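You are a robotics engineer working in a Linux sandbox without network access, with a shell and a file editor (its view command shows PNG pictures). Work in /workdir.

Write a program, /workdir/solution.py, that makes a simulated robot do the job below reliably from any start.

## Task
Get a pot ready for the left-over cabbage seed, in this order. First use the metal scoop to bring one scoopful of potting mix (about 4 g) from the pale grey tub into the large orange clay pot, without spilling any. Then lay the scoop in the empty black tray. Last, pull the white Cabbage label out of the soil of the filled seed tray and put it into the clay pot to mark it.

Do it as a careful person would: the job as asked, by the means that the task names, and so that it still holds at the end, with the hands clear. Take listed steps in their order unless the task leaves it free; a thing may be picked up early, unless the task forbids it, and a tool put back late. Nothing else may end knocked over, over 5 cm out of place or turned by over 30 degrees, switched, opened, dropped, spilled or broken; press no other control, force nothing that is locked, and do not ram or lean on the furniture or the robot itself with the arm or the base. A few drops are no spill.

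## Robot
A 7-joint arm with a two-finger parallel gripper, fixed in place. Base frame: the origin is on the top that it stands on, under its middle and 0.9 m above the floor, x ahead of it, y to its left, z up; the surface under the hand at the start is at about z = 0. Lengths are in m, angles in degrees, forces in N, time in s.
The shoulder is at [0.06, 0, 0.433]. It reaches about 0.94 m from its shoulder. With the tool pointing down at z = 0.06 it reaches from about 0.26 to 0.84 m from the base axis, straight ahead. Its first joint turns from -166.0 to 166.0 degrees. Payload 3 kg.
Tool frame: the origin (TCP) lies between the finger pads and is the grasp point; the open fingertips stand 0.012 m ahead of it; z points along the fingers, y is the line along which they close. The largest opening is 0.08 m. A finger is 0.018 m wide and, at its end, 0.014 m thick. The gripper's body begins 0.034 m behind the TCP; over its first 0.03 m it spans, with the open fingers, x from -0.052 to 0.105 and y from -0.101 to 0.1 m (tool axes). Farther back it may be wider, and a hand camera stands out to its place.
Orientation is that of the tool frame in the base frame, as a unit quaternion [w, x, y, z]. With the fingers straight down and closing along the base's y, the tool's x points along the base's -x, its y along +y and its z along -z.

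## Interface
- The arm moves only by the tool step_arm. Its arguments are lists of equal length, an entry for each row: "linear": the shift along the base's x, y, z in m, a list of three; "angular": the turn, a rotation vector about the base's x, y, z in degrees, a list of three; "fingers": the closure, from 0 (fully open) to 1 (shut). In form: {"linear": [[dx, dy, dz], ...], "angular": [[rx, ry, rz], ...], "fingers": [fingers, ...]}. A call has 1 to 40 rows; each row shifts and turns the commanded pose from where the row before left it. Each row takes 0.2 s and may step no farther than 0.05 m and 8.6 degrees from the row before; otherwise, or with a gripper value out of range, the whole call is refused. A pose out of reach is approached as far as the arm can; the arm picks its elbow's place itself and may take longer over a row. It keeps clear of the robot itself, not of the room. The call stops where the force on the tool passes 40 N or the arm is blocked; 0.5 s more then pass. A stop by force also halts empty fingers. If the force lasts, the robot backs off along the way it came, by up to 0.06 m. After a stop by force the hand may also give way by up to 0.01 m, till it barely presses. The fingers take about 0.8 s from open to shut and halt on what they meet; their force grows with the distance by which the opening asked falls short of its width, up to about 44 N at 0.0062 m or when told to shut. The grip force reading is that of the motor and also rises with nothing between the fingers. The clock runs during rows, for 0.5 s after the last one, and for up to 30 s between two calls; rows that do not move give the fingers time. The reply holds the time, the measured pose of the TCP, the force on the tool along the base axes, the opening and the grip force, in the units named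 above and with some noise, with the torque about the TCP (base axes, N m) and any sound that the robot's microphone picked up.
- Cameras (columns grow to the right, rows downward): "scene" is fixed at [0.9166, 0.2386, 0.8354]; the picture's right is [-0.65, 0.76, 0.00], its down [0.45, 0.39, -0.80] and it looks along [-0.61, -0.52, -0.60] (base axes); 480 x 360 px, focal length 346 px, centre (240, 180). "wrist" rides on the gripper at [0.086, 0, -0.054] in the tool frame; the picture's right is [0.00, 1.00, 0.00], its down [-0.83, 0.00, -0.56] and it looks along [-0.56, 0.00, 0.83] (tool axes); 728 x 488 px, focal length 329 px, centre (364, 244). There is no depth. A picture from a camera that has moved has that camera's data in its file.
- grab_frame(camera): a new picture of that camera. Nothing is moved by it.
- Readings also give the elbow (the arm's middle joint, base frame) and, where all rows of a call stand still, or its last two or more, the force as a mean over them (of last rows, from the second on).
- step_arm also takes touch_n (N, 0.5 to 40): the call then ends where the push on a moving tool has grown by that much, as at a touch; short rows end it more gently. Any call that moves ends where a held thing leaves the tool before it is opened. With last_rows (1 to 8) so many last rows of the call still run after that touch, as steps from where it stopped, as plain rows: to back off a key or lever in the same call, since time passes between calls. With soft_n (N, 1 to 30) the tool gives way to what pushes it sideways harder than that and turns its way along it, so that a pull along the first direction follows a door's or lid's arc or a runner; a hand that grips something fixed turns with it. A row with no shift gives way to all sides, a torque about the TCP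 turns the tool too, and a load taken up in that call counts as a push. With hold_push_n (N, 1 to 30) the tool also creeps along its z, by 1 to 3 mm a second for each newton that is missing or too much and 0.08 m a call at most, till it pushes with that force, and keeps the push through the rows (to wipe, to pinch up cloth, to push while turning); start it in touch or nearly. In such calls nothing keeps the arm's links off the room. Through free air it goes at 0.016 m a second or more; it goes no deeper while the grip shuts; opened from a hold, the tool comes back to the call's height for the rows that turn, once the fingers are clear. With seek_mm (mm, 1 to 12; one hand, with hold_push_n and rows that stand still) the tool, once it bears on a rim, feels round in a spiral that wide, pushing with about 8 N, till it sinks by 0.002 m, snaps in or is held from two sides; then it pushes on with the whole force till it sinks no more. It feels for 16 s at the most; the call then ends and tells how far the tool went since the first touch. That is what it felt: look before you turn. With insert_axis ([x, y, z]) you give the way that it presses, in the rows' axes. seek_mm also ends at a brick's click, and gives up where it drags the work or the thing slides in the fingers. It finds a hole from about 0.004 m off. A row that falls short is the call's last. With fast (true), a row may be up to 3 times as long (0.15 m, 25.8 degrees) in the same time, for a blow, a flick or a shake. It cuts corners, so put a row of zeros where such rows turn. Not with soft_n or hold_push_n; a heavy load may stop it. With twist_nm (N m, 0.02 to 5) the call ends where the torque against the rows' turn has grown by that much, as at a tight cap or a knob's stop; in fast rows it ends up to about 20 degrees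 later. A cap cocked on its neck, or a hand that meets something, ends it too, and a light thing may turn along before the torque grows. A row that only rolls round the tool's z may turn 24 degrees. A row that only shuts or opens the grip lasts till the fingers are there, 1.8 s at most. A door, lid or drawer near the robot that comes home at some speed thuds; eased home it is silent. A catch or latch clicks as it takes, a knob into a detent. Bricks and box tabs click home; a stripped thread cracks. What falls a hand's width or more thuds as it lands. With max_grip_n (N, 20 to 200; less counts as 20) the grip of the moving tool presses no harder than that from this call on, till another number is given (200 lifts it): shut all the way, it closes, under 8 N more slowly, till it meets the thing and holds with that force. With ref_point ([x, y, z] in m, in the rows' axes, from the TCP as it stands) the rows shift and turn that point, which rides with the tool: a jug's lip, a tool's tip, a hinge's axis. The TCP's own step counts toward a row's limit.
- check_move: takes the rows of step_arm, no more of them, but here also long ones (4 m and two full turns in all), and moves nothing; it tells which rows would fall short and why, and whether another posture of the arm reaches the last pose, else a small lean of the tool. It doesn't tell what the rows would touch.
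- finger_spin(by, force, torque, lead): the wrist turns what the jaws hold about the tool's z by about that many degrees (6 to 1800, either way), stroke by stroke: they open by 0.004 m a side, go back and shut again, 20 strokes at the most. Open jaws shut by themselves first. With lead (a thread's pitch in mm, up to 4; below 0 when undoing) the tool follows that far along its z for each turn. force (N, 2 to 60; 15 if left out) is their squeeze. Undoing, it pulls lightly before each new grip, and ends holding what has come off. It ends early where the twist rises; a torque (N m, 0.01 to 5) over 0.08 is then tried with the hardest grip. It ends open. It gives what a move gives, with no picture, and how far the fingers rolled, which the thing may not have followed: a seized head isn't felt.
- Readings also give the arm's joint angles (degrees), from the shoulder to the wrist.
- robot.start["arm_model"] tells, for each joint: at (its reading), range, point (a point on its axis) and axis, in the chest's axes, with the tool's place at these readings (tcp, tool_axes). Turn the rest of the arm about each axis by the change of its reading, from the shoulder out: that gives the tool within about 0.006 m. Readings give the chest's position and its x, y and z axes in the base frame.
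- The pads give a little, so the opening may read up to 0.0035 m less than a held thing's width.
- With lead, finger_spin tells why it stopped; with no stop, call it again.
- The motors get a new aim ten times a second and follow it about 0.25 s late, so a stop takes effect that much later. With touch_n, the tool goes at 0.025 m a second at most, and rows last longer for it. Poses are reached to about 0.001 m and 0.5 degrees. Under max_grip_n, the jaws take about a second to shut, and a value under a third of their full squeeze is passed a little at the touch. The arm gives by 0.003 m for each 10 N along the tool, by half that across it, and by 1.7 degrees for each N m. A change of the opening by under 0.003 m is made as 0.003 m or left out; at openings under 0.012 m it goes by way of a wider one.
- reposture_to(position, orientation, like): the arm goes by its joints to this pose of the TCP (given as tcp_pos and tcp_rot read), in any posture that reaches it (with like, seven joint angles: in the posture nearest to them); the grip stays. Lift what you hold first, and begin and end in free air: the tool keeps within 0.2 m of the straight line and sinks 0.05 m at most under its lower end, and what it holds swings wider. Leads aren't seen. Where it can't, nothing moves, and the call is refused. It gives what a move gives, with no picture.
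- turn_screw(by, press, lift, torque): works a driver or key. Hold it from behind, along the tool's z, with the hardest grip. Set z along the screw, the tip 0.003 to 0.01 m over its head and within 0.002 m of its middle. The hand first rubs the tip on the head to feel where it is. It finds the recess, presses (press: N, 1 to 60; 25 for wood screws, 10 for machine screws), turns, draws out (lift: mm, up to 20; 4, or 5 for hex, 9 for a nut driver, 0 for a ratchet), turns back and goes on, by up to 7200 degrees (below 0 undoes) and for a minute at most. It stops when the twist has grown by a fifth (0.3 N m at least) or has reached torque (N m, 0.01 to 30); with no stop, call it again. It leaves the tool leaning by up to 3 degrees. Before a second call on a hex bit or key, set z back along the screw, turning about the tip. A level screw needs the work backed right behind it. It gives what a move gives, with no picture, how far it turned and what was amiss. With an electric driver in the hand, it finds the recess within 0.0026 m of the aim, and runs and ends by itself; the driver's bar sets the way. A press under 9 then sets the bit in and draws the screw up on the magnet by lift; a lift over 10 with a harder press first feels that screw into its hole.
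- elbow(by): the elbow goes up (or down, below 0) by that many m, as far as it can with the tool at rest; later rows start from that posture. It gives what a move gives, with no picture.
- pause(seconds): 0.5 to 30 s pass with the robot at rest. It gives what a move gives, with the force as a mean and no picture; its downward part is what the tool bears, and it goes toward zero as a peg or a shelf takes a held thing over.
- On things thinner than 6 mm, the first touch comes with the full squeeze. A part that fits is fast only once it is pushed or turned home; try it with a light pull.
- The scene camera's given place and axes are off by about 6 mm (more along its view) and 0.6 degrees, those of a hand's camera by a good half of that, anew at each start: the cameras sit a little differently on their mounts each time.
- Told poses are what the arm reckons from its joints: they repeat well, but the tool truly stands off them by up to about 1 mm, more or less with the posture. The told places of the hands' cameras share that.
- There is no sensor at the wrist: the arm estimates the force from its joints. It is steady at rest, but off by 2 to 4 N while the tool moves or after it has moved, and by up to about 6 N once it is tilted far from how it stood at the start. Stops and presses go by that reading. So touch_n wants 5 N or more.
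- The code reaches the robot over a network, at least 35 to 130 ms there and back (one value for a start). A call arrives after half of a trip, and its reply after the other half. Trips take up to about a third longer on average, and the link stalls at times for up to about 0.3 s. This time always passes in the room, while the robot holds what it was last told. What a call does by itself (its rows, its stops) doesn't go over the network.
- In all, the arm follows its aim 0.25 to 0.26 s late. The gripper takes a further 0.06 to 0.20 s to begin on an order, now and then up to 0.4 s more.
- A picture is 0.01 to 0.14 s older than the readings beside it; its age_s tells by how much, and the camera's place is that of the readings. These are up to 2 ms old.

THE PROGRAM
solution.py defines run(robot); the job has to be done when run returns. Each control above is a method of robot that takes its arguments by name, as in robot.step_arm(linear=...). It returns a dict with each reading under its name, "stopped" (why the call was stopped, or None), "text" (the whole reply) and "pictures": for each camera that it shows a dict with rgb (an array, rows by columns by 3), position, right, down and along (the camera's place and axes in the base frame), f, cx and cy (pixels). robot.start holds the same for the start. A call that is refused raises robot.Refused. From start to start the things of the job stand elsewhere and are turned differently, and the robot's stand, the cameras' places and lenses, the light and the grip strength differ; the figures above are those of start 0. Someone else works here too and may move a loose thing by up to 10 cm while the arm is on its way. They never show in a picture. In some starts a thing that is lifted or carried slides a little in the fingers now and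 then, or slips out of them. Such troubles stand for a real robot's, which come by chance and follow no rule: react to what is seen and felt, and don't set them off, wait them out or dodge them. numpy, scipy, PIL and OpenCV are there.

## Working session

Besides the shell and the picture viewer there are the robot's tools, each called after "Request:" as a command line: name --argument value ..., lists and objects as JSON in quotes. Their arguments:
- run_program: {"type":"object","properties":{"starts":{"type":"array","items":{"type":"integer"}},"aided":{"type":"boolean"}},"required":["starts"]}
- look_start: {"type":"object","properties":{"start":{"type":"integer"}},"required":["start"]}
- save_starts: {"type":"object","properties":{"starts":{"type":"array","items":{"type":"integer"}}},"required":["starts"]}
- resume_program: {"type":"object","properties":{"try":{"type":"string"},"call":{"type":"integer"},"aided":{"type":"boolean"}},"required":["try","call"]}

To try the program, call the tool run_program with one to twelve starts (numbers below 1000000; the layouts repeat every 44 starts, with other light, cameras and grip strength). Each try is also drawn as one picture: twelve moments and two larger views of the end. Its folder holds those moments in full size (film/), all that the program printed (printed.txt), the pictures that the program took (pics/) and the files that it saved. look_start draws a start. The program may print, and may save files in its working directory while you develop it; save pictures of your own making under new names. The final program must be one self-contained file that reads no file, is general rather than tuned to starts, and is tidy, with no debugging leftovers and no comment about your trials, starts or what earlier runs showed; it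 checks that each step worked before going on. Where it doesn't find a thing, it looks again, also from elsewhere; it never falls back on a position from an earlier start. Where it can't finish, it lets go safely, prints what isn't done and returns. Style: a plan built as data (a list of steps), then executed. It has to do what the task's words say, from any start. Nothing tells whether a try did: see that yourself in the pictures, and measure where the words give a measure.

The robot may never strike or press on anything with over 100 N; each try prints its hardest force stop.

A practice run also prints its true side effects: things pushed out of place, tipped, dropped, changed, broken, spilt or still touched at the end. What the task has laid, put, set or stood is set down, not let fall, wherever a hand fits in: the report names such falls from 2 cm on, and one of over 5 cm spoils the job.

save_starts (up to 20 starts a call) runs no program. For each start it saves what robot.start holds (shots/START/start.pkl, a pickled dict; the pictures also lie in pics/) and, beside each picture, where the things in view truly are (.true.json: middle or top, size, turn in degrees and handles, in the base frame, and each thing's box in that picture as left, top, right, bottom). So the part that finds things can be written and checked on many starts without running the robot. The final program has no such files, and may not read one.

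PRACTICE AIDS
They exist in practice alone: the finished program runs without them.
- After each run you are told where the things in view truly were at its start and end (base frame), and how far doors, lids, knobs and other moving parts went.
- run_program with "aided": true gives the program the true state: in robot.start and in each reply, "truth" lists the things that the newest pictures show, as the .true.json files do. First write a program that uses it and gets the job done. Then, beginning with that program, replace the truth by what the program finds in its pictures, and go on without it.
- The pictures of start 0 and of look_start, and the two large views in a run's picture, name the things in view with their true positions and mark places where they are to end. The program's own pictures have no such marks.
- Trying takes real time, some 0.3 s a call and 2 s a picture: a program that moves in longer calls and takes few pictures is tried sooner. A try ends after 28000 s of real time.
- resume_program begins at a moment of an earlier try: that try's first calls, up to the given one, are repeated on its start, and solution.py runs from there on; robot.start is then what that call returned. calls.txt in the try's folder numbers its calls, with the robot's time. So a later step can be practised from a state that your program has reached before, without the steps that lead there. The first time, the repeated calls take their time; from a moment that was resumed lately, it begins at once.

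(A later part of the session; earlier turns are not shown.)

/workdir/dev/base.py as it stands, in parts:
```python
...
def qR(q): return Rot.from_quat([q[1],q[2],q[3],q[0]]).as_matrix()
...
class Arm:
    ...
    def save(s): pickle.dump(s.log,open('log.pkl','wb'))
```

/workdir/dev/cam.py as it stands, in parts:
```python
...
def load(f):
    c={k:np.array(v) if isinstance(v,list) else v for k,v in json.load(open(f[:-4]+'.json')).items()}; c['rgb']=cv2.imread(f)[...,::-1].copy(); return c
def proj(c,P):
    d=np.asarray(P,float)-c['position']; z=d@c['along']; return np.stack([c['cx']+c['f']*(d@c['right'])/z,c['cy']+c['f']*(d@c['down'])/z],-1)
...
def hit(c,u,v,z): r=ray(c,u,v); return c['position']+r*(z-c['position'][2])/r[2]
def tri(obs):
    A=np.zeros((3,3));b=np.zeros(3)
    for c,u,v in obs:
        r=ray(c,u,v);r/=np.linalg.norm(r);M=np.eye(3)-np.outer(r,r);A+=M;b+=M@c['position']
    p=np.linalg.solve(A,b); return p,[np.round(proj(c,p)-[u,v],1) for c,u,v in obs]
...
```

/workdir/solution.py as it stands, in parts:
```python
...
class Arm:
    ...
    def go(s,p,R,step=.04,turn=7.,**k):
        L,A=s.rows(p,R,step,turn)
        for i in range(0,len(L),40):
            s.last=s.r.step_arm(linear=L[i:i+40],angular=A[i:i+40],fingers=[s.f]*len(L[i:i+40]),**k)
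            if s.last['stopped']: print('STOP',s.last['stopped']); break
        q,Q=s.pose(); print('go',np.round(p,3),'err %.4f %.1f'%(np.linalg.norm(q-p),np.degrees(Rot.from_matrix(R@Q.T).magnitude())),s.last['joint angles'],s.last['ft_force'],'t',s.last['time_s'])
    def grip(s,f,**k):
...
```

View /workdir/pics/m.png

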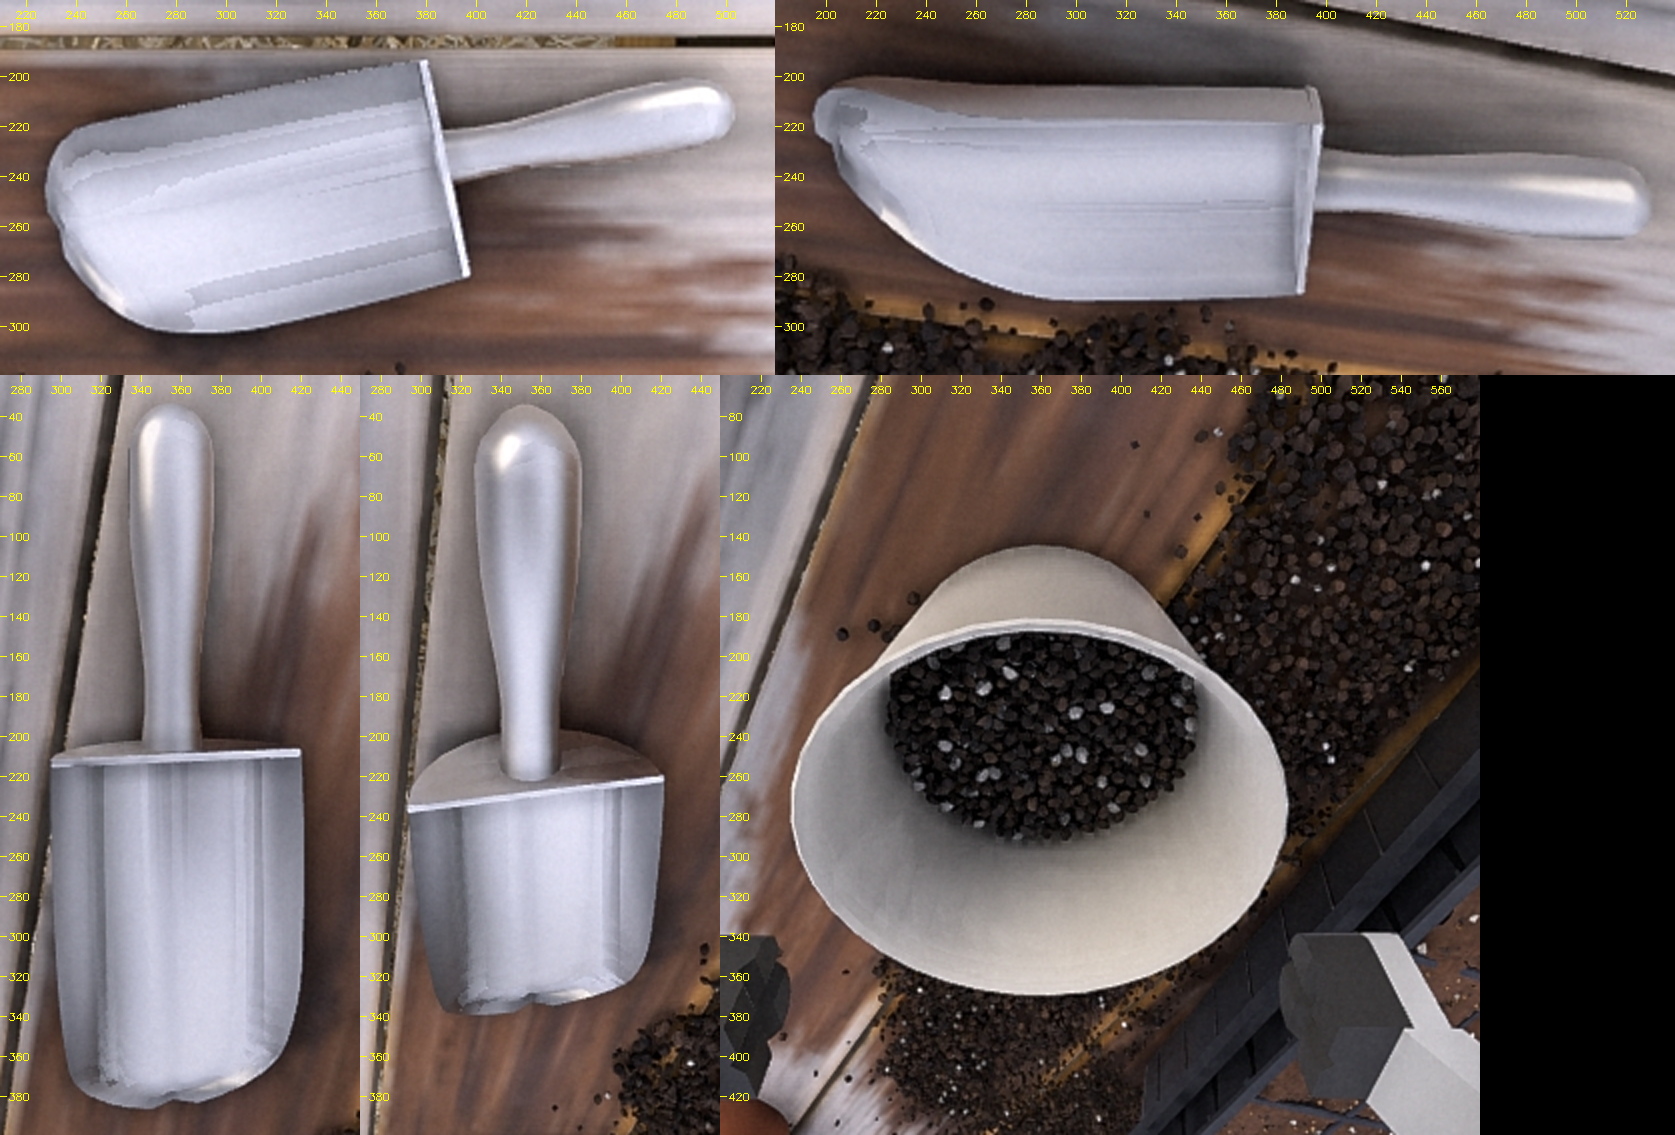

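```bash
cd /workdir; cat > dev/ba.py <<'E'
from cam import *
from scipy.spatial.transform import Rotation as Rot
from scipy.optimize import least_squares
def axes(c):
    A=np.stack([c['right'],c['down'],c['along']],1);U,_,V=np.linalg.svd(A);return U@V
def corrected(c,x):
    A=axes(c);B=A@Rot.from_rotvec(x[3:6]).as_matrix();d=dict(c);d['position']=c['position']+A@x[:3];d['right'],d['down'],d['along']=B.T;return d
def feats(c):
    g=cv2.cvtColor(c['rgb'],cv2.COLOR_RGB2GRAY);m=np.full(g.shape,255,np.uint8);m[325:,:260]=0;m[325:,460:]=0
    k,d=cv2.SIFT_create(2500,contrastThreshold=.02).detectAndCompute(g,m);return np.array([p.pt for p in k]),d
def gaps(a,b,pa,pb):
    def R(c,p):
        r=np.stack([(p[:,0]-c['cx']+.5)/c['f'],(p[:,1]-c['cy']+.5)/c['f'],np.ones(len(p))],1)@axes(c).T;return r/np.linalg.norm(r,axis=1)[:,None]
    ra,rb=R(a,pa),R(b,pb);t=b['position']-a['position'];n=np.cross(ra,rb);nn=np.linalg.norm(n,axis=1)
    sa=(np.cross(t,rb)*n).sum(1)/nn**2;sb=(np.cross(t,ra)*n).sum(1)/nn**2
    e=(n@t)/np.sqrt((np.cross(t,ra)**2).sum(1)+(np.cross(t,rb)**2).sum(1))*a['f']
    return e,sa,sb
def calib(cs,verbose=True):
    F=[feats(c) for c in cs];M=[]
    for i in range(len(cs)):
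        for j in range(i):
            m=[p for p,q in cv2.BFMatcher().knnMatch(F[i][1],F[j][1],k=2) if p.distance<.72*q.distance]
            if len(m)<12: continue
            pa=F[i][0][[p.queryIdx for p in m]];pb=F[j][0][[p.trainIdx for p in m]]
            e,sa,sb=gaps(cs[i],cs[j],pa,pb);ok=(abs(e)<20)&(sa>.1)&(sb>.1)&(sa<2.5)
            if ok.sum()>=12: M.append((i,j,pa[ok],pb[ok]))
    def res(x):
        C=[corrected(c,x) for c in cs]
        return np.concatenate([gaps(C[i],C[j],pa,pb)[0]*min(1,(30/len(pa))**.5) for i,j,pa,pb in M]+[x[:3]/.0035,x[3:]/.006])
    x=least_squares(res,np.zeros(6),loss='soft_l1',f_scale=.5,x_scale=.003).x
    if verbose:
        C=[corrected(c,x) for c in cs]
        for i,j,pa,pb in M:
            e=gaps(C[i],C[j],pa,pb)[0];print(i,j,len(pa),'before %.2f after med %.2f mad %.2f'%(np.median(abs(gaps(cs[i],cs[j],pa,pb)[0])),np.median(e),np.median(abs(e-np.median(e)))))
    print('mm',np.round(x[:3]*1e3,2),'deg',np.round(np.degrees(x[3:]),2));return x
E
python3 - <<'E'
import sys;sys.path.insert(0,'dev')
from ba import *
P='runs/004_start0/pics/'
K=(0,3,6,8,10,14,17,20,24,26)
c={k:load(P+'%03d_wrist.png'%k) for k in K}
x=calib([c[k] for k in K]);np.save('dev/x0.npy',x)
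calib([c[k] for k in (0,3,8,14)],False);calib([c[k] for k in (0,14,17,20)],False)
c={k:corrected(v,x) for k,v in c.items()}
sc=np.array([.328,.006,0]);ax=-np.array([np.cos(np.radians(102)),np.sin(np.radians(102)),0]);lf=np.cross([0,0,1],ax)
def S(o):
    p,e=tri([(a,u+.5,v+.5) for a,u,v in o]);d=p-sc;return np.round([d@ax,d@lf,d[2]],4),np.round(e,1).tolist()
print('cornerL',S([(c[3],397,280),(c[6],391,287),(c[8],420,208),(c[10],422,221)]))
print('cornerR',S([(c[3],380,194),(c[6],398,219),(c[8],296,213),(c[10],294,237)]))
print('hend',S([(c[3],503,213),(c[6],530,251),(c[8],356,34)]))
print('neck',S([(c[3],392,231),(c[6],397,243),(c[8],356,206),(c[10],355,217)]))
print('notch',S([(c[3],234,259),(c[6],204,227),(c[8],356,382),(c[10],355,333)]))
print(hit(c[14],359,248,.112),hit(c[14],232,248,.112),hit(c[14],486,248,.112))
print('soil',tri([(c[14],377,233),(c[17],377,228)]),tri([(c[14],390,231),(c[17],393,226)]),tri([(c[14],342,201),(c[17],346,209)]))
print('label top',tri([(c[24],360,763-488),(c[26],1084-728,793-488)]))
E
```

```text
1 0 55 before 0.10 after med -0.01 mad 0.10
2 0 30 before 0.66 after med 0.04 mad 0.09
2 1 58 before 0.65 after med 0.09 mad 0.36
3 0 27 before 1.34 after med 0.06 mad 0.10
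3 1 133 before 1.69 after med 0.12 mad 0.19
3 2 35 before 3.27 after med 0.14 mad 0.31
4 0 37 before 1.12 after med -0.01 mad 0.11
4 1 65 before 1.76 after med 0.17 mad 0.22
4 2 20 before 3.04 after med -0.29 mad 0.23
4 3 96 before 0.28 after med 0.14 mad 0.15
5 0 13 before 0.78 after med -0.05 mad 0.32
6 0 31 before 0.86 after med -0.16 mad 0.19
6 5 20 before 0.35 after med 0.18 mad 0.16
7 0 24 before 1.18 after med 0.00 mad 0.11
9 8 45 before 0.36 after med -0.07 mad 0.24
mm [ 2.46  0.06 -1.9 ] deg [-0.06 -0.07  0.09]
mm [1.79 0.03 0.24] deg [0.03 0.05 0.06]
mm [ 2.21  0.54 -0.87] deg [-0.   -0.11  0.16]
cornerL (array([-0.021 ,  0.0346,  0.0269]), [[0.0, 0.1], [-0.3, 0.2], [-0.0, -0.2], [-0.3, -0.2]])
cornerR (array([-0.0206, -0.0345,  0.0402]), [[-0.4, 0.1], [0.2, 0.5], [-0.4, 0.2], [-0.0, -0.7]])
hend (array([-0.1099, -0.0009,  0.0284]), [[-0.1, -0.3], [-0.3, 0.1], [0.3, -0.4]])
neck (array([-0.0232, -0.0033,  0.0244]), [[-2.0, 1.6], [-0.2, 1.6], [-1.7, -1.9], [-1.3, -1.8]])
notch (array([ 0.1091, -0.0055,  0.0077]), [[0.1, 1.3], [-0.6, 0.1], [-1.2, -0.6], [-0.1, -0.2]])
[ 0.39577611 -0.30112572  0.112     ] [ 0.32876426 -0.33984197  0.112     ] [ 0.46270859 -0.26245533  0.112     ]
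soil (array([ 0.40410447, -0.28912791,  0.04145834]), [array([-0.5,  0. ]), array([0.5, 0. ])]) (array([ 0.41341035, -0.28182776,  0.04122096]), [array([ 0.8, -0. ]), array([-0.8,  0. ])]) (array([ 0.36944227, -0.27996408,  0.0567921 ]), [array([ 2.3, -0. ]), array([-2.4,  0.1])])
label top (array([ 0.78750365, -0.5150711 ,  0.13940901]), [array([0.1, 0. ]), array([-0.1, -0. ])])
```

```bash
cd /workdir; cat >> dev/cam.py <<'E'
def ortho(c,z,x0,x1,y0,y1,res):
    X,Y=np.meshgrid(np.arange(x0,x1,res),np.arange(y1,y0,-res));P=np.stack([X,Y,X*0+z],-1)
    uv=proj(c,P)-.5;uv[((P-c['position'])@c['along'])<.02]=-99
    return cv2.remap(c['rgb'][...,::-1].copy(),uv[...,0].astype('f4'),uv[...,1].astype('f4'),cv2.INTER_LINEAR)
E
python3 - <<'E'
import sys;sys.path.insert(0,'dev')
from cam import *
ims=[]
for s in (0,2,7,21,24,10):
    c=load(f'shots/{s}/pics/000_scene.png');im=ortho(c,.1,-.35,.35,-.3,.3,.0014)
    im=(255*(im/255)**.7).astype('u1')
    for v in np.arange(-.3,.31,.1):
        x=int((v+.35)/.0014);y=int((.3-v)/.0014);cv2.line(im,(x,0),(x,999),(0,255,255) if abs(v)<.01 else (0,140,140));cv2.line(im,(0,y),(999,y),(0,255,255) if abs(v)<.01 else (0,140,140))
    ims.append(im)
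cv2.imwrite('pics/m.png',np.vstack([np.hstack(ims[:3]),np.hstack(ims[3:])]))
E
```

```text
(no output)
```

View /workdir/pics/m.png

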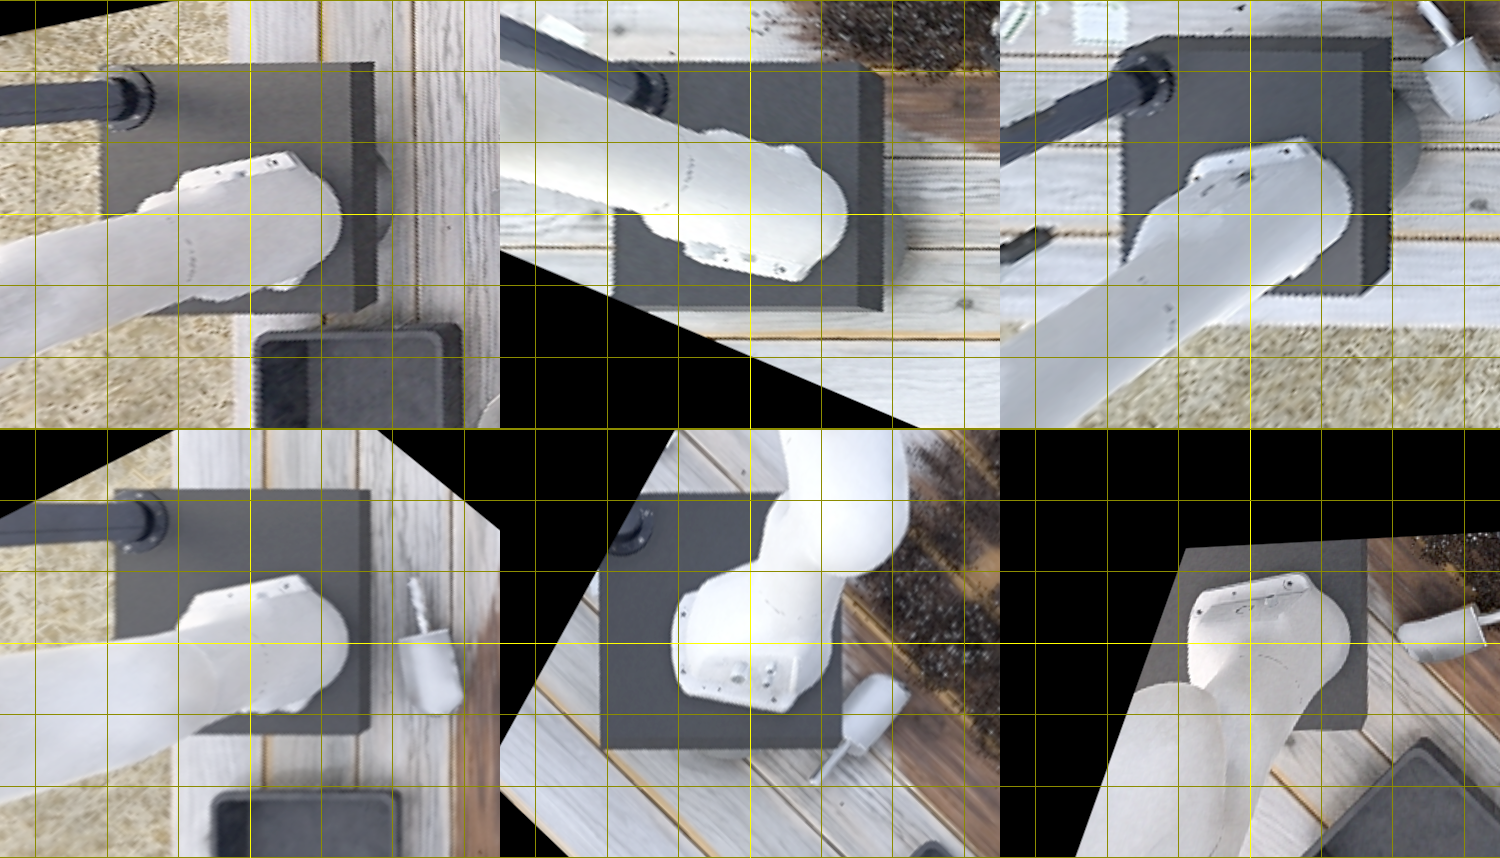

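```bash
cd /workdir; cat > dev/kin0.py <<'E'
import numpy as np,pickle,os,re
from scipy.spatial.transform import Rotation as Rot
from scipy.optimize import least_squares
from base import qR
def fk(j,x=np.zeros(8)):
    q=np.radians([j[0],j[1],j[2],-j[3],j[4],180-j[5],j[6]+45])
    A=[0,0,0,.0825+x[0],-.0825-x[1],0,.088+x[2]];D=[.433+x[3],0,.316+x[4],0,.384+x[5],0,0];AL=np.radians([0,-90,90,90,-90,90,90])
    T=np.eye(4);T[0,3]=.06+x[6]
    for a,d,al,t in zip(A,D,AL,q):
        c,s,ca,sa=np.cos(t),np.sin(t),np.cos(al),np.sin(al)
        T=T@np.array([[c,-s,0,a],[s*ca,c*ca,-sa,-d*sa],[s*sa,c*sa,ca,d*ca],[0,0,0,1]])
    return T[:3,3]+T[:3,2]*(.207+x[7]),T[:3,:3]@Rot.from_euler('z',135,degrees=True).as_matrix()
if __name__=='__main__':
    D=[]
    for s in range(32):
        d=pickle.load(open(f'../shots/{s}/start.pkl','rb'));D.append((d['arm_model']['at'],np.array(d['tcp_pos'])))
        if s<3:p,R=fk(D[-1][0]);print(p-D[-1][1],np.degrees(Rot.from_matrix(R@qR(d['tcp_rot']).T).as_rotvec()))
    for l in open('../runs/004_start0/printed.txt'):
        m=re.match(r'go \[(.*?)\] err .*?\[(.*?)\]',l)
        if m: p=np.array(m[1].split(),float);j=eval(m[2]);print(np.round(fk(j)[0]-p,4))
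    print(np.round([fk(j)[0]-p for j,p in D],4).std(0),np.mean([fk(j)[0]-p for j,p in D],0))
E
cd dev; python3 kin0.py
```

```text
[ 1.22730919e-04  2.27530718e-04 -3.73176257e-05] [0.00909528 0.02136368 0.00230204]
[-1.32420928e-04 -3.04710097e-05 -5.08670585e-05] [-0.01663503  0.04441773  0.05865521]
[-1.46222342e-05 -1.13398400e-04 -1.50489488e-05] [-0.00783309 -0.00665487 -0.00807231]
[-0.0002  0.0008 -0.0003]
[ 0.0003 -0.      0.0007]
[-0.0005 -0.0011 -0.0002]
[ 0.0004 -0.0005  0.    ]
[-0.0011  0.0001 -0.0001]
[ 0.0007 -0.0002  0.0004]
[-0.      0.0015  0.001 ]
[ 0.0007 -0.0019  0.0001]
[-0.0004 -0.001  -0.0006]
[-0.0001  0.0007 -0.0003]
[-0.0001 -0.0001  0.0004]
[-0.0004 -0.0003  0.0017]
[ 0.0008  0.     -0.002 ]
[0.0001152  0.00011973 0.00011035] [ 2.59409363e-05 -4.00346866e-06 -1.04415168e-05]
```

```bash
cd /workdir/dev; cat > emu.py <<'E'
from kin0 import *
def jac(j):
    p,R=fk(j);J=np.zeros((6,7))
    for i in range(7):
        k=np.array(j,float);k[i]+=1e-3;q,Q=fk(k);J[:3,i]=(q-p)/np.radians(1e-3);J[3:,i]=Rot.from_matrix(Q@R.T).as_rotvec()/np.radians(1e-3)
    return J
def track(j0,j1,W=np.ones(7),n=20):
    p0,R0=fk(j0);p1,R1=fk(j1);w=Rot.from_matrix(R1@R0.T).as_rotvec();j=np.array(j0,float)
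    for t in np.linspace(0,1,n+1)[1:]:
        for _ in range(2):
            p,R=fk(j);e=np.r_[p0+t*(p1-p0)-p,Rot.from_matrix(Rot.from_rotvec(w*t).as_matrix()@R0@R.T).as_rotvec()]
            j+=np.degrees(W*(np.linalg.pinv(jac(j)*W)@e))
    return j
if __name__=='__main__':
    J=[[-51.5,-26.5,-0.4,151.0,-0.2,55.5,-51.8]]
    for l in open('../runs/004_start0/printed.txt'):
        m=re.match(r'go \[(.*?)\] err .*?\[(.*?)\]',l)
        if m:J.append(eval(m[2]))
    for a,b in zip(J,J[1:]):print(b,np.round(track(a,b)-b,1))
E
python3 emu.py
```

```text
(-35.3, -22.2, 21.3, 162.5, 12.3, 39.1, -24.9) [-0. -0.  0. -0.  0.  0. -0.]
(-33.0, -0.2, 34.1, 160.2, 0.7, 45.0, 0.5) [-1.2 -0.   1.2 -0.   0.   0.  -0. ]
(-83.8, -22.1, 113.3, 173.1, 110.8, 20.0, -91.4) [ 107.6   31.7 -119.8   -7.1   18.3  -19.   -32.5]
(-108.8, -25.9, 114.2, 163.6, 82.6, 43.7, 5.2) [-0.3  0.3  0.2  0.  -0.1 -0.3  0. ]
(-86.0, -29.5, 125.6, 165.7, 93.3, 19.3, 27.0) [ 0. -0. -0.  0.  0.  0.  0.]
(-70.9, -36.6, 60.2, 159.6, 42.7, 49.8, 12.4) [ 1.5  1.3 -1.5  0.2 -1.7 -1.   1.2]
(-91.6, 33.5, 48.5, 118.1, -16.6, 69.5, 28.1) [-2.3  1.6  2.5 -0.1 -2.   0.6  1.5]
(-105.0, 4.9, 63.1, 156.4, -11.2, 21.8, 28.4) [ 0.8 -0.1 -0.7  0.   0.4 -0.  -0.3]
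(-101.0, 29.1, 46.6, 104.5, -25.2, 57.0, 24.1) [ 0.6 -0.3 -0.8  0.   0.6 -0.2 -0.3]
(-91.0, 52.5, 36.9, 68.0, -30.7, 69.0, 13.6) [-0.3  0.2  0.6 -0.  -0.6  0.2  0.2]
(-85.8, 35.1, 53.0, 105.6, -33.4, 56.7, 16.7) [ 0.5 -0.4 -0.7  0.1  0.6 -0.3 -0.4]
(-58.4, 62.9, 40.9, 60.8, -41.5, 58.6, 15.5) [-0.5  0.4  1.1 -0.1 -1.1  0.4  0.3]
(-54.5, 73.2, 34.8, 55.3, -47.5, 37.3, 18.7) [-0.5  0.4  1.1 -0.1 -1.3  0.4  0.4]
```

```bash
mkdir -p /workdir/src; cd /workdir; cat > src/10_geom.py <<'E'
import numpy as np
import cv2
from scipy.optimize import least_squares
from scipy.spatial.transform import Rotation


# ---------------------------------------------------------------- poses (4 x 4 matrices)

def shift(x=0.0, y=0.0, z=0.0):
    pose = np.eye(4)
    pose[:3, 3] = x, y, z
    return pose


def turn(axis, degrees):
    i, j = {'x': (1, 2), 'y': (2, 0), 'z': (0, 1)}[axis]
    c, s = np.cos(np.radians(degrees)), np.sin(np.radians(degrees))
    pose = np.eye(4)
    pose[[i, i, j, j], [i, j, i, j]] = c, -s, s, c
    return pose


def placed(point, yaw=0.0, pitch=0.0, roll=0.0):
    """A pose at a point; a positive pitch dips its x axis."""
    return shift(*point) @ turn('z', yaw) @ turn('y', pitch) @ turn('x', roll)


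def inverse(pose):
    return np.linalg.inv(pose)


def carry(pose, points):
    return np.asarray(points) @ np.swapaxes(pose[..., :3, :3], -1, -2) + pose[..., None, :3, 3]


def difference(start, end):
    """Shift and rotation vector (radians) from one pose, or stack of poses, to another."""
    spin = end[..., :3, :3] @ np.swapaxes(start[..., :3, :3], -1, -2)
    return end[..., :3, 3] - start[..., :3, 3], Rotation.from_matrix(spin).as_rotvec()


def between(start, end, step=0.03, angle=7.0):
    """Evenly spaced poses after start, up to and with end; works on stacks too."""
    start, end = np.broadcast_arrays(start, end)
    line, spin = difference(start, end)
    count = int(np.ceil(max(np.linalg.norm(line, axis=-1).max() / step,
                            np.degrees(np.linalg.norm(spin, axis=-1).max()) / angle, 1e-3)))
    poses = []
    for part in np.arange(1, count + 1) / count:
        pose = start.copy()
        pose[..., :3, 3] += line * part
        pose[..., :3, :3] = Rotation.from_rotvec(spin * part).as_matrix() @ start[..., :3, :3]
        poses.append(pose)
    return poses


def heading(vector):
    return float(np.degrees(np.arctan2(vector[1], vector[0])))


def unit(degrees):
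    return np.array([np.cos(np.radians(degrees)), np.sin(np.radians(degrees)), 0.0])


def wrap(degrees):
    return (degrees + 180.0) % 360.0 - 180.0


E
cat > src/20_arm.py <<'E'
# ---------------------------------------------------------------- the arm's shape and kinematics

SHOULDER = np.array([0.06, 0.0, 0.433])
LINKS = [shift(*SHOULDER), turn('x', -90), turn('x', 90) @ shift(z=0.316), shift(0.0825) @ turn('x', 90),
         shift(-0.0825) @ turn('x', -90) @ shift(z=0.384), turn('x', 90), shift(0.088) @ turn('x', 90)]
FLANGE_TO_TOOL = shift(z=0.207) @ turn('z', 135)
JOINT_SIGN = np.array([1, 1, 1, -1, 1, -1, 1])
JOINT_ZERO = np.array([0, 0, 0, 0, 0, 180, 45])
JOINT_LOW = np.array([-164, -99, -164, 27, -164, -33, -209])
JOINT_HIGH = np.array([164, 99, 164, 174, 164, 179, 119])
DOWN = turn('y', 180)
HAND_CAMERA = shift(0.086, 0, -0.054) @ turn('y', -34.1) @ turn('z', 90)

# Balls (x, y, z, radius) that cover the links, by the index of the link's frame; 7 is the tool.
ARM_BALLS = {
    3: [(0, 0, -0.04, 0.06), (0, 0, 0.05, 0.06), (-0.08, 0.095, 0, 0.06)],
    4: [(0, 0.03, 0, 0.052), (0, 0.082, 0, 0.05), (0, 0, -0.22, 0.058), (0, 0.052, -0.17, 0.045),
        (0, 0.085, -0.11, 0.035), (0, 0.09, -0.06, 0.038)],
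    5: [(0, 0, 0.009, 0.052), (0.088, 0.035, 0, 0.048), (0.088, -0.015, 0, 0.048)],
    6: [(0, 0, 0.07, 0.046), (0.025, 0.045, 0.082, 0.025), (0.045, 0.025, 0.082, 0.025),
        (0.042, 0.06, 0.085, 0.02), (0.06, 0.042, 0.085, 0.02)],
    7: [(0, y, z, r) for y in (-0.078, -0.047, -0.016, 0.016, 0.047, 0.078)
        for z, r in ((-0.056, 0.024), (-0.08, 0.028))]
       + [(0.092, 0, -0.063, 0.023), (0.06, 0, -0.085, 0.012), (-0.038, 0, -0.066, 0.02),
          (-0.038, 0, -0.088, 0.02)],
}


def frames(joints):
    """Frames of the seven links and the tool for a stack of postures (degrees)."""
    angle = np.radians(joints * JOINT_SIGN + JOINT_ZERO)
    spin = np.tile(np.eye(4), angle.shape + (1, 1))
    spin[..., 0, 0] = spin[..., 1, 1] = np.cos(angle)
    spin[..., 1, 0] = np.sin(angle)
    spin[..., 0, 1] = -np.sin(angle)
    chain = [LINKS[0] @ spin[:, 0]]
    for i in range(1, 7):
        chain.append(chain[-1] @ LINKS[i] @ spin[:, i])
    return np.stack(chain + [chain[-1] @ FLANGE_TO_TOOL], axis=1)


def follow(joints, goals, rounds):
    """Postures that reach the goals by least joint motion, as the arm does, and their misses (m)."""
    for left in range(rounds, -1, -1):
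        chain = frames(joints)
        error = np.concatenate(difference(chain[:, 7], goals), axis=1)
        if not left:
            return joints, np.linalg.norm(error * [1, 1, 1, 0.2, 0.2, 0.2], axis=1)
        axes = chain[:, :7, :3, 2] * JOINT_SIGN[:, None]
        rates = np.concatenate([np.cross(axes, chain[:, 7:, :3, 3] - chain[:, :7, :3, 3]), axes], axis=2)
        square = np.swapaxes(rates, 1, 2) @ rates + 2e-5 * np.eye(6)
        step = np.degrees(rates @ np.linalg.solve(square, error[..., None]))[..., 0]
        step /= np.maximum(1, np.abs(step).max(axis=1, keepdims=True) / 25)
        joints = np.clip(joints + step, JOINT_LOW, JOINT_HIGH)


def postures(goals, tries):
    """Several postures for each goal: the goals' indices and the postures."""
    index = np.repeat(np.arange(len(goals)), tries)
    rng = np.random.default_rng(0)
    seeds = rng.uniform([-50, -20, -70, 50, -120, -20, -200], [50, 80, 70, 160, 120, 130, 110], (len(index), 7))
    seeds[:, 0] += np.degrees(np.arctan2(goals[index, 1, 3], goals[index, 0, 3] - SHOULDER[0]))
    joints, miss = follow(np.clip(seeds, JOINT_LOW, JOINT_HIGH), goals[index], 22)
    return index[miss < 5e-4], joints[miss < 5e-4]


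def joint_room(joints):
    return np.minimum(joints - JOINT_LOW, JOINT_HIGH - joints).min(axis=1)


def finger_balls(opening):
    y = opening / 2
    return [(0, side * (y + out), z, r) for side in (-1, 1)
            for out, z, r in ((0.007, 0.003, 0.009), (0.012, -0.02, 0.012))]


# ---------------------------------------------------------------- room for the arm

def box_gap(points, pose, half):
    over = np.abs((points - pose[:3, 3]) @ pose[:3, :3]) - half
    return np.linalg.norm(np.maximum(over, 0), axis=-1) + np.minimum(over.max(axis=-1), 0)


def rod_gap(points, start, end, radius):
    along = np.asarray(end) - start
    part = np.clip(((points - start) * along).sum(-1) / (along * along).sum(-1), 0, 1)
    return np.linalg.norm(points - start - part[..., None] * along, axis=-1) - radius


def vessel_gap(points, centre, shape):
    flat = np.stack([np.linalg.norm(points[..., :2] - centre[:2], axis=-1), points[..., 2]], axis=-1)
    wall = shape['wall'] / 2
    return rod_gap(flat, np.array([shape['foot'] - wall, 0]),
                   [shape['rim'] - wall, shape['height'] - wall], wall)


def stand_gap(points):
    return np.minimum.reduce([
        box_gap(points, shift(-0.022, 0.045, 0.085), [0.173, 0.172, 0.016]),
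        rod_gap(points, np.array([0, 0, 0.0]), [0, 0, 0.02], 0.13),
        rod_gap(points, np.array([-0.16, 0.165, 0.1]), [-0.16, 0.165, 1.4], 0.04),
        rod_gap(points, np.array([0.06, 0, 0.1]), [0.06, 0, 0.16], 0.078),
        rod_gap(points, np.array([0.06, 0, 0.16]), SHOULDER, 0.066)])


def room_gap(points, scene):
    """Distance from points to the bench, the stand and the things whose places are known."""
    gaps = [points[..., 2], stand_gap(points)]
    for name, shape in (('tub', TUB), ('pot', POT)):
        if name in scene:
            gaps.append(vessel_gap(points, scene[name], shape))
    if 'seed tray' in scene:
        gaps.append(box_gap(points, scene['seed tray'], TRAY_HALF + [0, 0, SEED_TRAY_HEIGHT]))
    if 'tray' in scene:
        outside = box_gap(points, scene['tray'], TRAY_HALF + [0, 0, TRAY_HEIGHT])
        hollow = box_gap(points, scene['tray'], TRAY_HALF + [-0.025, -0.025, 9])
        gaps.append(np.maximum(outside, -hollow))
    return np.minimum.reduce(gaps)


def clearance(joints, scene, extra=()):
    """Least distance from the arm, and from extra balls in the tool frame, to anything else."""
    chain = frames(joints)
    least = np.full(len(joints), np.inf)
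    for link, balls in ARM_BALLS.items():
        balls = np.array(list(balls) + list(extra if link == 7 else ()))
        points = carry(chain[:, link], balls[:, :3])
        gap = room_gap(points, scene)
        if link >= 5:
            across = chain[:, 1, None, :3, 2] * 0.07
            gap = np.minimum.reduce([gap, rod_gap(points, SHOULDER - across, SHOULDER + across, 0.065),
                                     rod_gap(points, SHOULDER, chain[:, 2, None, :3, 3], 0.065)])
        if link == 7:
            gap = np.minimum(gap, rod_gap(points, chain[:, 3, None, :3, 3], chain[:, 4, None, :3, 3], 0.045))
        least = np.minimum(least, (gap - balls[:, 3]).min(axis=1))
    return least


E
cat > src/15_things.py <<'E'
# ---------------------------------------------------------------- the things of the job (m)

TUB = dict(rim=0.077, foot=0.056, height=0.112, wall=0.003)
POT = dict(rim=0.0765, foot=0.048, height=0.14, wall=0.01)
TRAY_HALF = np.array([0.27, 0.1375, 0.0])
TRAY_HEIGHT, SEED_TRAY_HEIGHT = 0.057, 0.082

# The scoop's frame lies where the handle joins the bowl: x to the lip, z out of the bowl.
SCOOP_REST = shift(z=0.0244) @ turn('x', -11)
SCOOP_LIP = np.array([0.13, 0.0, -0.021])


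E
cat > dev/lay.py <<'E'
import json,pickle,numpy as np,glob,os
def lib(upto='99'):
    g={}
    for f in sorted(glob.glob('/workdir/src/*.py')):
        if os.path.basename(f)[:2]<=upto: exec(compile(open(f).read(),f,'exec'),g)
    return g
def layout(s,g):
    T={}
    for c in('scene','wrist'):
        for t in json.load(open(f'/workdir/shots/{s}/pics/000_{c}.true.json'))['things']: T[t['name']]=t
    return from_truth(T,g)
def from_truth(T,g):
    placed,shift=g['placed'],g['shift']
    fl=T['spare flat'];tray=placed([*fl['centre'][:2],0],fl['yaw'])
    sc=T['potting scoop']
    return dict(tub=np.r_[T['potting mix tub']['centre'][:2],0],pot=np.r_[T['clay plant pot']['centre'][:2],0],tray=tray,
      **{'seed tray':tray@placed([-.165,.612,0],9)},label=tray@placed([.062,.695,.14],9),
      scoop=placed([*sc['centre'][:2],0],sc['yaw']+180)@shift(-.021,-.0025)@g['SCOOP_REST'])
E
cat > dev/feas.py <<'E'
from lay import *
import time
globals().update(lib())
def grip(lean,front,roll=0,back=.06):
    # tool pose in the scoop frame
    return shift(-back,0,.002)@turn('x',roll)@turn('y',-lean)@(turn('z',180) if front else np.eye(4))@DOWN
DIG=[(-.03,.16,55),(-.025,.02,58),(.04,.018,40),(.056,.045,24),(.06,.09,5),(.03,.15,-10),(.0,.2,-10)]
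POUR=[(-.015,.185,-10),(-.015,.16,10),(-.015,.14,35),(-.015,.125,55)]
def lip(c,yaw,x,z,p): return placed(c+unit(yaw)*x+[0,0,z],yaw,p)@shift(*-SCOOP_LIP)
def run(keys,sc,tries=6,extra=()):
    idx,J=postures(keys[0],tries);score=np.full(len(J),1.)
    for a,b in zip(keys,keys[1:]):
        for P in between(a,b,.05,10):
            if not len(J):return idx,J,score
            K,m=follow(J,P[idx],3);s=np.minimum(clearance(K,sc,extra),joint_room(K)*.002);ok=(m<1e-3)&(s>.004)&(abs(K-J).max(1)<30)
            idx,J,score=idx[ok],K[ok],np.minimum(score,s)[ok]
    return idx,J,score
G=[(0,0),(15,0),(28,0),(0,1),(20,1),(35,1),(45,1),(55,1)]
print(G)
for s in range(32):
    sc=layout(s,globals());t=time.time();out=[]
    for lean,front in G:
        g=grip(lean,front)
        T=np.array([sc['scoop']@grip(lean,front,r) for r in(11,0,-11,25)])
        i,J,S=run([T,shift(z=.12)@T],sc,30)
        a=heading(sc['pot']-SHOULDER);Y=[(a+y1,a+y2) for y1 in range(-90,91,30) for y2 in range(-60,61,20)]
        keys=[np.array([lip(sc['tub'],y[0],*k)@g for y in Y]) for k in DIG]+[np.array([lip(sc['pot'],y[1],*k)@g for y in Y]) for k in POUR]
        i2,J2,S2=run(keys,sc,5)
        out.append('%2d/%2d'%(S.max(initial=0)*1e3,S2.max(initial=0)*1e3))
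    print('%2d'%s,'  '.join(out),'%.1f'%(time.time()-t),flush=True)
E
cd dev; python3 feas.py
```

```text
[(0, 0), (15, 0), (28, 0), (0, 1), (20, 1), (35, 1), (45, 1), (55, 1)]
 0 36/ 0  31/ 0  34/ 0  25/ 0  34/ 0  36/ 0  43/44  48/37 1.9
 1  0/ 0   0/ 0   0/ 0   0/ 0   0/ 0   0/ 0   0/ 0   0/31 2.0
 2 63/ 0  60/ 0  50/ 0  58/ 0  71/ 0  59/37  46/54  37/54 2.3
 3 52/ 0  47/ 0  44/35  49/ 0  66/ 0  51/54  33/54  25/54 2.2
 4 34/ 0  33/ 0  17/ 0  32/ 0  26/ 0  11/ 0  10/ 0   0/ 0 1.9
 5 43/ 0  36/ 0  19/ 0  44/ 0  29/ 0  10/ 0   0/45   0/54 2.0
 6 44/ 0  31/ 0  29/ 0  47/ 0  35/ 0  23/ 0  14/ 0   0/30 2.1
 7  5/ 0   9/ 0  11/ 0   5/ 0  10/ 0  12/ 0  12/45   0/44 2.2
 8  0/44   0/51   0/51   0/38   0/54   0/54   0/44   0/31 1.8
 9 14/ 0  18/ 0  10/ 0  23/ 0   7/ 0  15/ 0  23/38  20/54 2.2
10 25/ 0   0/ 0   0/ 0  28/ 0  35/ 0  17/24   5/49   0/36 2.0
11 37/ 0  36/ 0  46/ 6  19/ 0  32/ 0  48/54  53/54  53/43 2.3
12 38/ 0  23/ 0   0/ 0  35/ 0  41/ 0  31/ 0  19/ 0   8/35 2.2
13 44/ 0  30/28  16/52  43/ 0  55/44  40/54  37/49  33/51 2.3
14  0/ 0   6/ 0   0/ 0  10/ 0   4/ 0   0/ 0   0/ 0   0/12 2.2
15 17/ 0   0/ 0   0/ 0  28/ 0  28/ 0  11/25  12/50   0/54 2.2
16 29/58  32/54  22/54  35/41  35/55  35/54  34/49  32/37 2.0
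17 29/ 0  44/ 0  54/ 0  31/ 0  49/ 0  63/45  54/51  23/54 2.3
18 22/ 0  29/ 0  39/ 0  15/ 0  24/ 0  35/ 0  38/ 0  32/20 2.2
19 24/ 0  17/ 0  19/ 0  22/ 0  12/ 0  15/ 0  23/ 0  17/13 2.2
20 26/ 0   8/21   5/54  29/ 0  22/40  15/54  14/54  12/44 2.2
21  0/54   0/53   0/41   0/41   0/55   0/54   0/49   0/54 2.2
22 31/ 0  35/ 0  39/ 0  28/ 0  36/ 0  48/ 0  41/ 0  43/31 2.0
23 43/ 0  23/ 0   0/ 0  43/ 0  41/ 0  26/ 0  13/ 0   0/12 2.3
24  0/ 0   5/ 0   4/ 0   0/ 0   5/ 0   4/31   0/54   0/50 2.4
25 42/ 0  23/ 0   0/ 0  42/ 0  38/ 0  21/ 0   9/ 0   0/12 2.4
26 34/ 0  23/ 0  13/ 0  34/ 0  20/ 0   6/ 0   0/ 0   0/12 2.3
27 13/58  37/57  25/38  32/41  33/57  23/54  29/54  36/52 2.1
28 24/ 0   0/ 0   0/ 0  46/ 0  27/ 0   8/ 0   0/46   0/33 2.1
29  0/ 0   0/ 0   0/ 0   0/ 0   0/ 0   0/ 0   0/ 0   0/29 2.2
30 39/ 0  33/ 0  20/ 0  40/ 0  27/ 0  15/ 0  10/ 0   7/12 2.2
31 16/ 0   0/ 0   0/ 0  23/ 0  16/ 0  10/ 0  11/45   0/35 2.3
```

```bash
cd /workdir; cat > dev/exp1.py <<'E'
import pickle,time
def from_truth(T):
    T={t['name']:t for t in T}
    fl=T['spare flat'];tray=placed([*fl['centre'][:2],0],fl['yaw'])
    sc=T['potting scoop']
    return dict(tub=np.r_[T['potting mix tub']['centre'][:2],0],pot=np.r_[T['clay plant pot']['centre'][:2],0],tray=tray,
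      **{'seed tray':tray@placed([-.165,.612,0],9)},label=tray@placed([.062,.695,.14],9),
      scoop=placed([*sc['centre'][:2],0],sc['yaw']+180)@shift(-.021,-.0025)@SCOOP_REST)
class A:
    def __init__(s,robot): s.r=robot;s.last=robot.start;s.f=0. if robot.start['gripper_width']>.07 else 1.
    @property
    def pose(s):
        w,x,y,z=s.last['tcp_rot'];P=shift(*s.last['tcp_pos']);P[:3,:3]=Rotation.from_quat([x,y,z,w]).as_matrix();return P
    def say(s,tag):
        l=s.last;print(tag,'t',l['time_s'],l['tcp_pos'],l['joint angles'],'F',l['ft_force'],'w',l['gripper_width'],l['stopped'] or '',l.get('sound',''))
    def go(s,keys,step=.04,angle=7.,tag='go',**k):
        P=[s.pose]
        for q in keys:P+=between(P[-1],q,step,angle)
        P=np.array(P);L,W=difference(P[:-1],P[1:])
        for i in range(0,len(L),40):
            s.last=s.r.step_arm(linear=L[i:i+40].tolist(),angular=np.degrees(W[i:i+40]).tolist(),fingers=[s.f]*len(L[i:i+40]),**k)
            if s.last['stopped']:break
        s.say(tag+' err %.4f'%np.linalg.norm(s.pose[:3,3]-keys[-1][:3,3]))
    def grip(s,f,**k):
        s.f=f;s.last=s.r.step_arm(linear=[[0,0,0]],angular=[[0,0,0]],fingers=[f],**k);s.say('grip %s'%s.last['finger_force'])
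    def repose(s,J):
        P=frames(J[None])[0,7];x,y,z,w=Rotation.from_matrix(P[:3,:3]).as_quat()
        s.last=s.r.reposture_to(position=P[:3,3].tolist(),orientation=[w,x,y,z],like=J.tolist());print('want',J.round(1));s.say('repose')
    def shot(s,cam='wrist'):
        r=s.r.grab_frame(camera=cam)
        for t in r.get('truth',[]):
            if cam=='scene':print('   ',t)
        return r
def grip(lean,front,roll=0,back=.06):
    return shift(-back,0,.002)@turn('x',roll)@turn('y',-lean)@(turn('z',180) if front else np.eye(4))@DOWN
def lip(c,yaw,x,z,p): return placed(c+unit(yaw)*x+[0,0,z],yaw,p)@shift(*-SCOOP_LIP)
def best(keys,sc,tries=6,extra=(),near=None):
    idx,J=postures(keys[0],tries);score=np.full(len(J),.04);J0=J
    for a,b in zip(keys,keys[1:]):
        for P in between(a,b,.05,10):
            K,m=follow(J,P[idx],3);s=np.minimum(clearance(K,sc,extra),joint_room(K)*.002);ok=(m<1e-3)&(s>.002)&(abs(K-J).max(1)<30)
            idx,J,J0,score=idx[ok],K[ok],J0[ok],np.minimum(score,s)[ok]
    k=np.argmax(score-2e-5*np.linalg.norm(J0-near,axis=1));print('best',idx[k],score[k]);return idx[k],J0[k]
E
cat > dev/run1.py <<'E'
DIG=[(-.02,.16,55),(-.02,.02,55),(.04,.018,40),(.054,.045,25),(.058,.09,6),(.03,.15,-10),(.0,.2,-10)]
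POUR=[(-.015,.185,-10),(-.015,.16,10),(-.015,.14,35),(-.015,.125,55)]
def run(robot):
    a=A(robot);sc=from_truth(robot.start['truth']);g=grip(55,1)
    T=(sc['scoop']@g)[None]
    i,J=best([shift(z=.25)@T,T],sc,60,near=a.last['joint angles']);a.repose(J);print(a.last['text'])
    a.shot();a.f=.4;a.go([T[0]@shift(z=-.04),T[0]],.02);a.shot();a.grip(1.);a.shot()
    a.go([shift(z=.25)@T[0]]);a.shot();a.shot('scene')
    h=heading(sc['pot']-SHOULDER);Y=[(h+y1,h+y2) for y1 in range(-90,91,15) for y2 in range(-60,61,20)]
    keys=[np.array([lip(sc['tub'],y[0],*k)@g for y in Y]) for k in DIG]+[np.array([lip(sc['pot'],y[1],*k)@g for y in Y]) for k in POUR]
    i,J=best([shift(z=.05)@keys[0]]+keys,sc,8,near=a.last['joint angles']);print(Y[i]);a.repose(J);a.shot()
    for n,k in enumerate(keys):
        a.go([k[i]],.012 if 0<n<6 else .02,3,tag=str(n));a.shot()
        if n in(3,6):a.shot('scene')
    a.last=robot.pause(seconds=1.);print(a.last['text']);a.shot();a.shot('scene')
    a.go([keys[-2][i],keys[-4][i]]);a.shot()
E
cat src/10_geom.py src/15_things.py src/20_arm.py dev/exp1.py dev/run1.py > solution.py
```

```text
(no output)
```

Request:
run_program --starts '[0]' --aided true

```text
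start 0: the program ran to its end; ended at 43 s after 40 calls; force stops 0; side effects: none; picture: runs/005_start0/film.png
truly, at the start (base frame, m): potting scoop middle [0.328, 0.006, 0.021], turned 102.0 degrees; potting mix tub middle [0.397, -0.303, 0.056], turned -98.0 degrees; clay plant pot middle [0.376, -0.776, 0.07], turned 163.0 degrees; spare flat middle [0.09, -0.45, 0.029], turned -90.0 degrees; cabbage label middle [0.785, -0.512, 0.09], turned -81.0 degrees
truly, at the end (base frame, m): potting scoop middle [0.353, 0.063, 0.021], turned 78.0 degrees; potting mix tub middle [0.397, -0.303, 0.056], turned -98.0 degrees; clay plant pot middle [0.376, -0.776, 0.07], turned 163.0 degrees; spare flat middle [0.09, -0.45, 0.029], turned -90.0 degrees; cabbage label middle [0.785, -0.512, 0.09], turned -81.0 degrees; green plant pot middle [0.2, -0.8, 0.044], turned -90.0 degrees; wand valve middle [0.647, -0.957, 0.054], turned to -0.0 degrees (shut 0.0, open 90.0); cabbage cell insert middle [0.702, -0.285, 0.043], turned -81.0 degrees; cabbage seed tray middle [0.702, -0.285, 0.029], turned -81.0 degrees; watering wand middle [0.362, -0.989, 0.058], turned -90.0 degrees
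truly, parts that move: wand valve turns from 0 (shut) to 90 (open) degrees: -0 at the start, -0 to -0 on the way, -0 at the end
.261, 0.078], 'yaw': -81.0, 'tilt': 0, 'foot_top_z': [0.004, 0.082]}
    {'name': 'cabbage seed tray', 'centre': [0.702, -0.285, 0.029], 'size': [0.54, 0.275, 0.057], 'yaw': -81.0, 'tilt': 0, 'foot_top_z': [0.0, 0.057]}
7 err 0.0016 t 32.1 [0.5037, -0.6123, 0.1743] [-23.2, 66.4, -29.3, 71.4, -47.1, 58.1, -58.3] F [0.8, 3.0, -3.9] w 0.0  
8 err 0.0009 t 34.1 [0.4983, -0.6192, 0.216] [-32.3, 54.1, -20.5, 77.3, -37.3, 51.3, -71.9] F [0.9, 2.3, -2.1] w 0.0  
9 err 0.0016 t 36.5 [0.4713, -0.6513, 0.2686] [-49.8, 47.9, -6.3, 73.0, -17.8, 54.6, -96.4] F [2.3, 1.9, -0.6] w 0.0  
10 err 0.0008 t 38.6 [0.4412, -0.6934, 0.294] [-62.6, 58.2, 3.0, 48.2, -2.7, 73.8, -112.3] F [2.8, 0.6, -0.6] w 0.0  
time_s: 40.2
tcp_pos: [0.4408, -0.6939, 0.2936]
tcp_rot: [-0.001, -0.438, 0.899, 0.0]
ft_force: [2.5, 0.5, -0.8]
mean force: [2.44, 0.49, -0.8]
moment: [0.08, 0.14, 0.04]
gripper_width: 0.0
finger_force: 34.3
joint angles: [-62.6, 58.3, 2.9, 48.0, -2.7, 73.8, -112.2]
elbow: [0.2069, -0.2749, 0.5291]
chest position: [0.0001, 0.0002, 0.4329]
chest axes: [[1.0, 0.0, 0.0], [0.0, 1.0, 0.0], [0.0, 0.0, 1.0]]
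    {'name': 'potting scoop', 'centre': [0.353, 0.063, 0.021], 'size': [0.219, 0.075, 0.041], 'yaw': 78.0, 'tilt': 21, 'foot_top_z': [-0.011, 0.054], 'handles': [[0.365, 0.127, 0.025]]}
    {'name': 'potting mix tub', 'centre': [0.397, -0.303, 0.056], 'size': [0.156, 0.152, 0.112], 'yaw': -98.0, 'tilt': 0, 'foot_top_z': [0.0, 0.112]}
    {'name': 'clay plant pot', 'centre': [0.376, -0.776, 0.07], 'size': [0.155, 0.151, 0.14], 'yaw': 163.0, 'tilt': 0, 'foot_top_z': [0.0, 0.14]}
    {'name': 'spare flat', 'centre': [0.09, -0.45, 0.029], 'size': [0.54, 0.275, 0.057], 'yaw': -90.0, 'tilt': 0, 'foot_top_z': [0.0, 0.057]}
    {'name': 'cabbage label', 'centre': [0.785, -0.512, 0.09], 'size': [0.1, 0.024, 0.002], 'yaw': -81.0, 'tilt': 89, 'foot_top_z': [0.04, 0.14]}
    {'name': 'green plant pot', 'centre': [0.2, -0.8, 0.044], 'size': [0.092, 0.09, 0.088], 'yaw': -90.0, 'tilt': 0, 'foot_top_z': [0.0, 0.089]}
    {'name': 'watering wand', 'centre': [0.362, -0.989, 0.058], 'size': [0.084, 0.864, 0.117], 'yaw': -90.0, 'tilt': 0, 'foot_top_z': [0.0, 0.117]}
    {'name': 'wand valve', 'centre': [0.647, -0.957, 0.054], 'handles': [[0.647, -0.953, 0.054]], 'moves': 'turns', 'axis': [0.1, 0.0, 0.99], 'pivot': [0.646, -0.969, 0.045], 'now': -0.0, 'shut_open': [0.0, 90.0]}
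go err 0.0007 t 43.0 [0.5031, -0.613, 0.1746] [-23.0, 66.3, -29.8, 71.9, -46.7, 57.3, -58.2] F [-0.1, 1.2, -1.1] w 0.0
```

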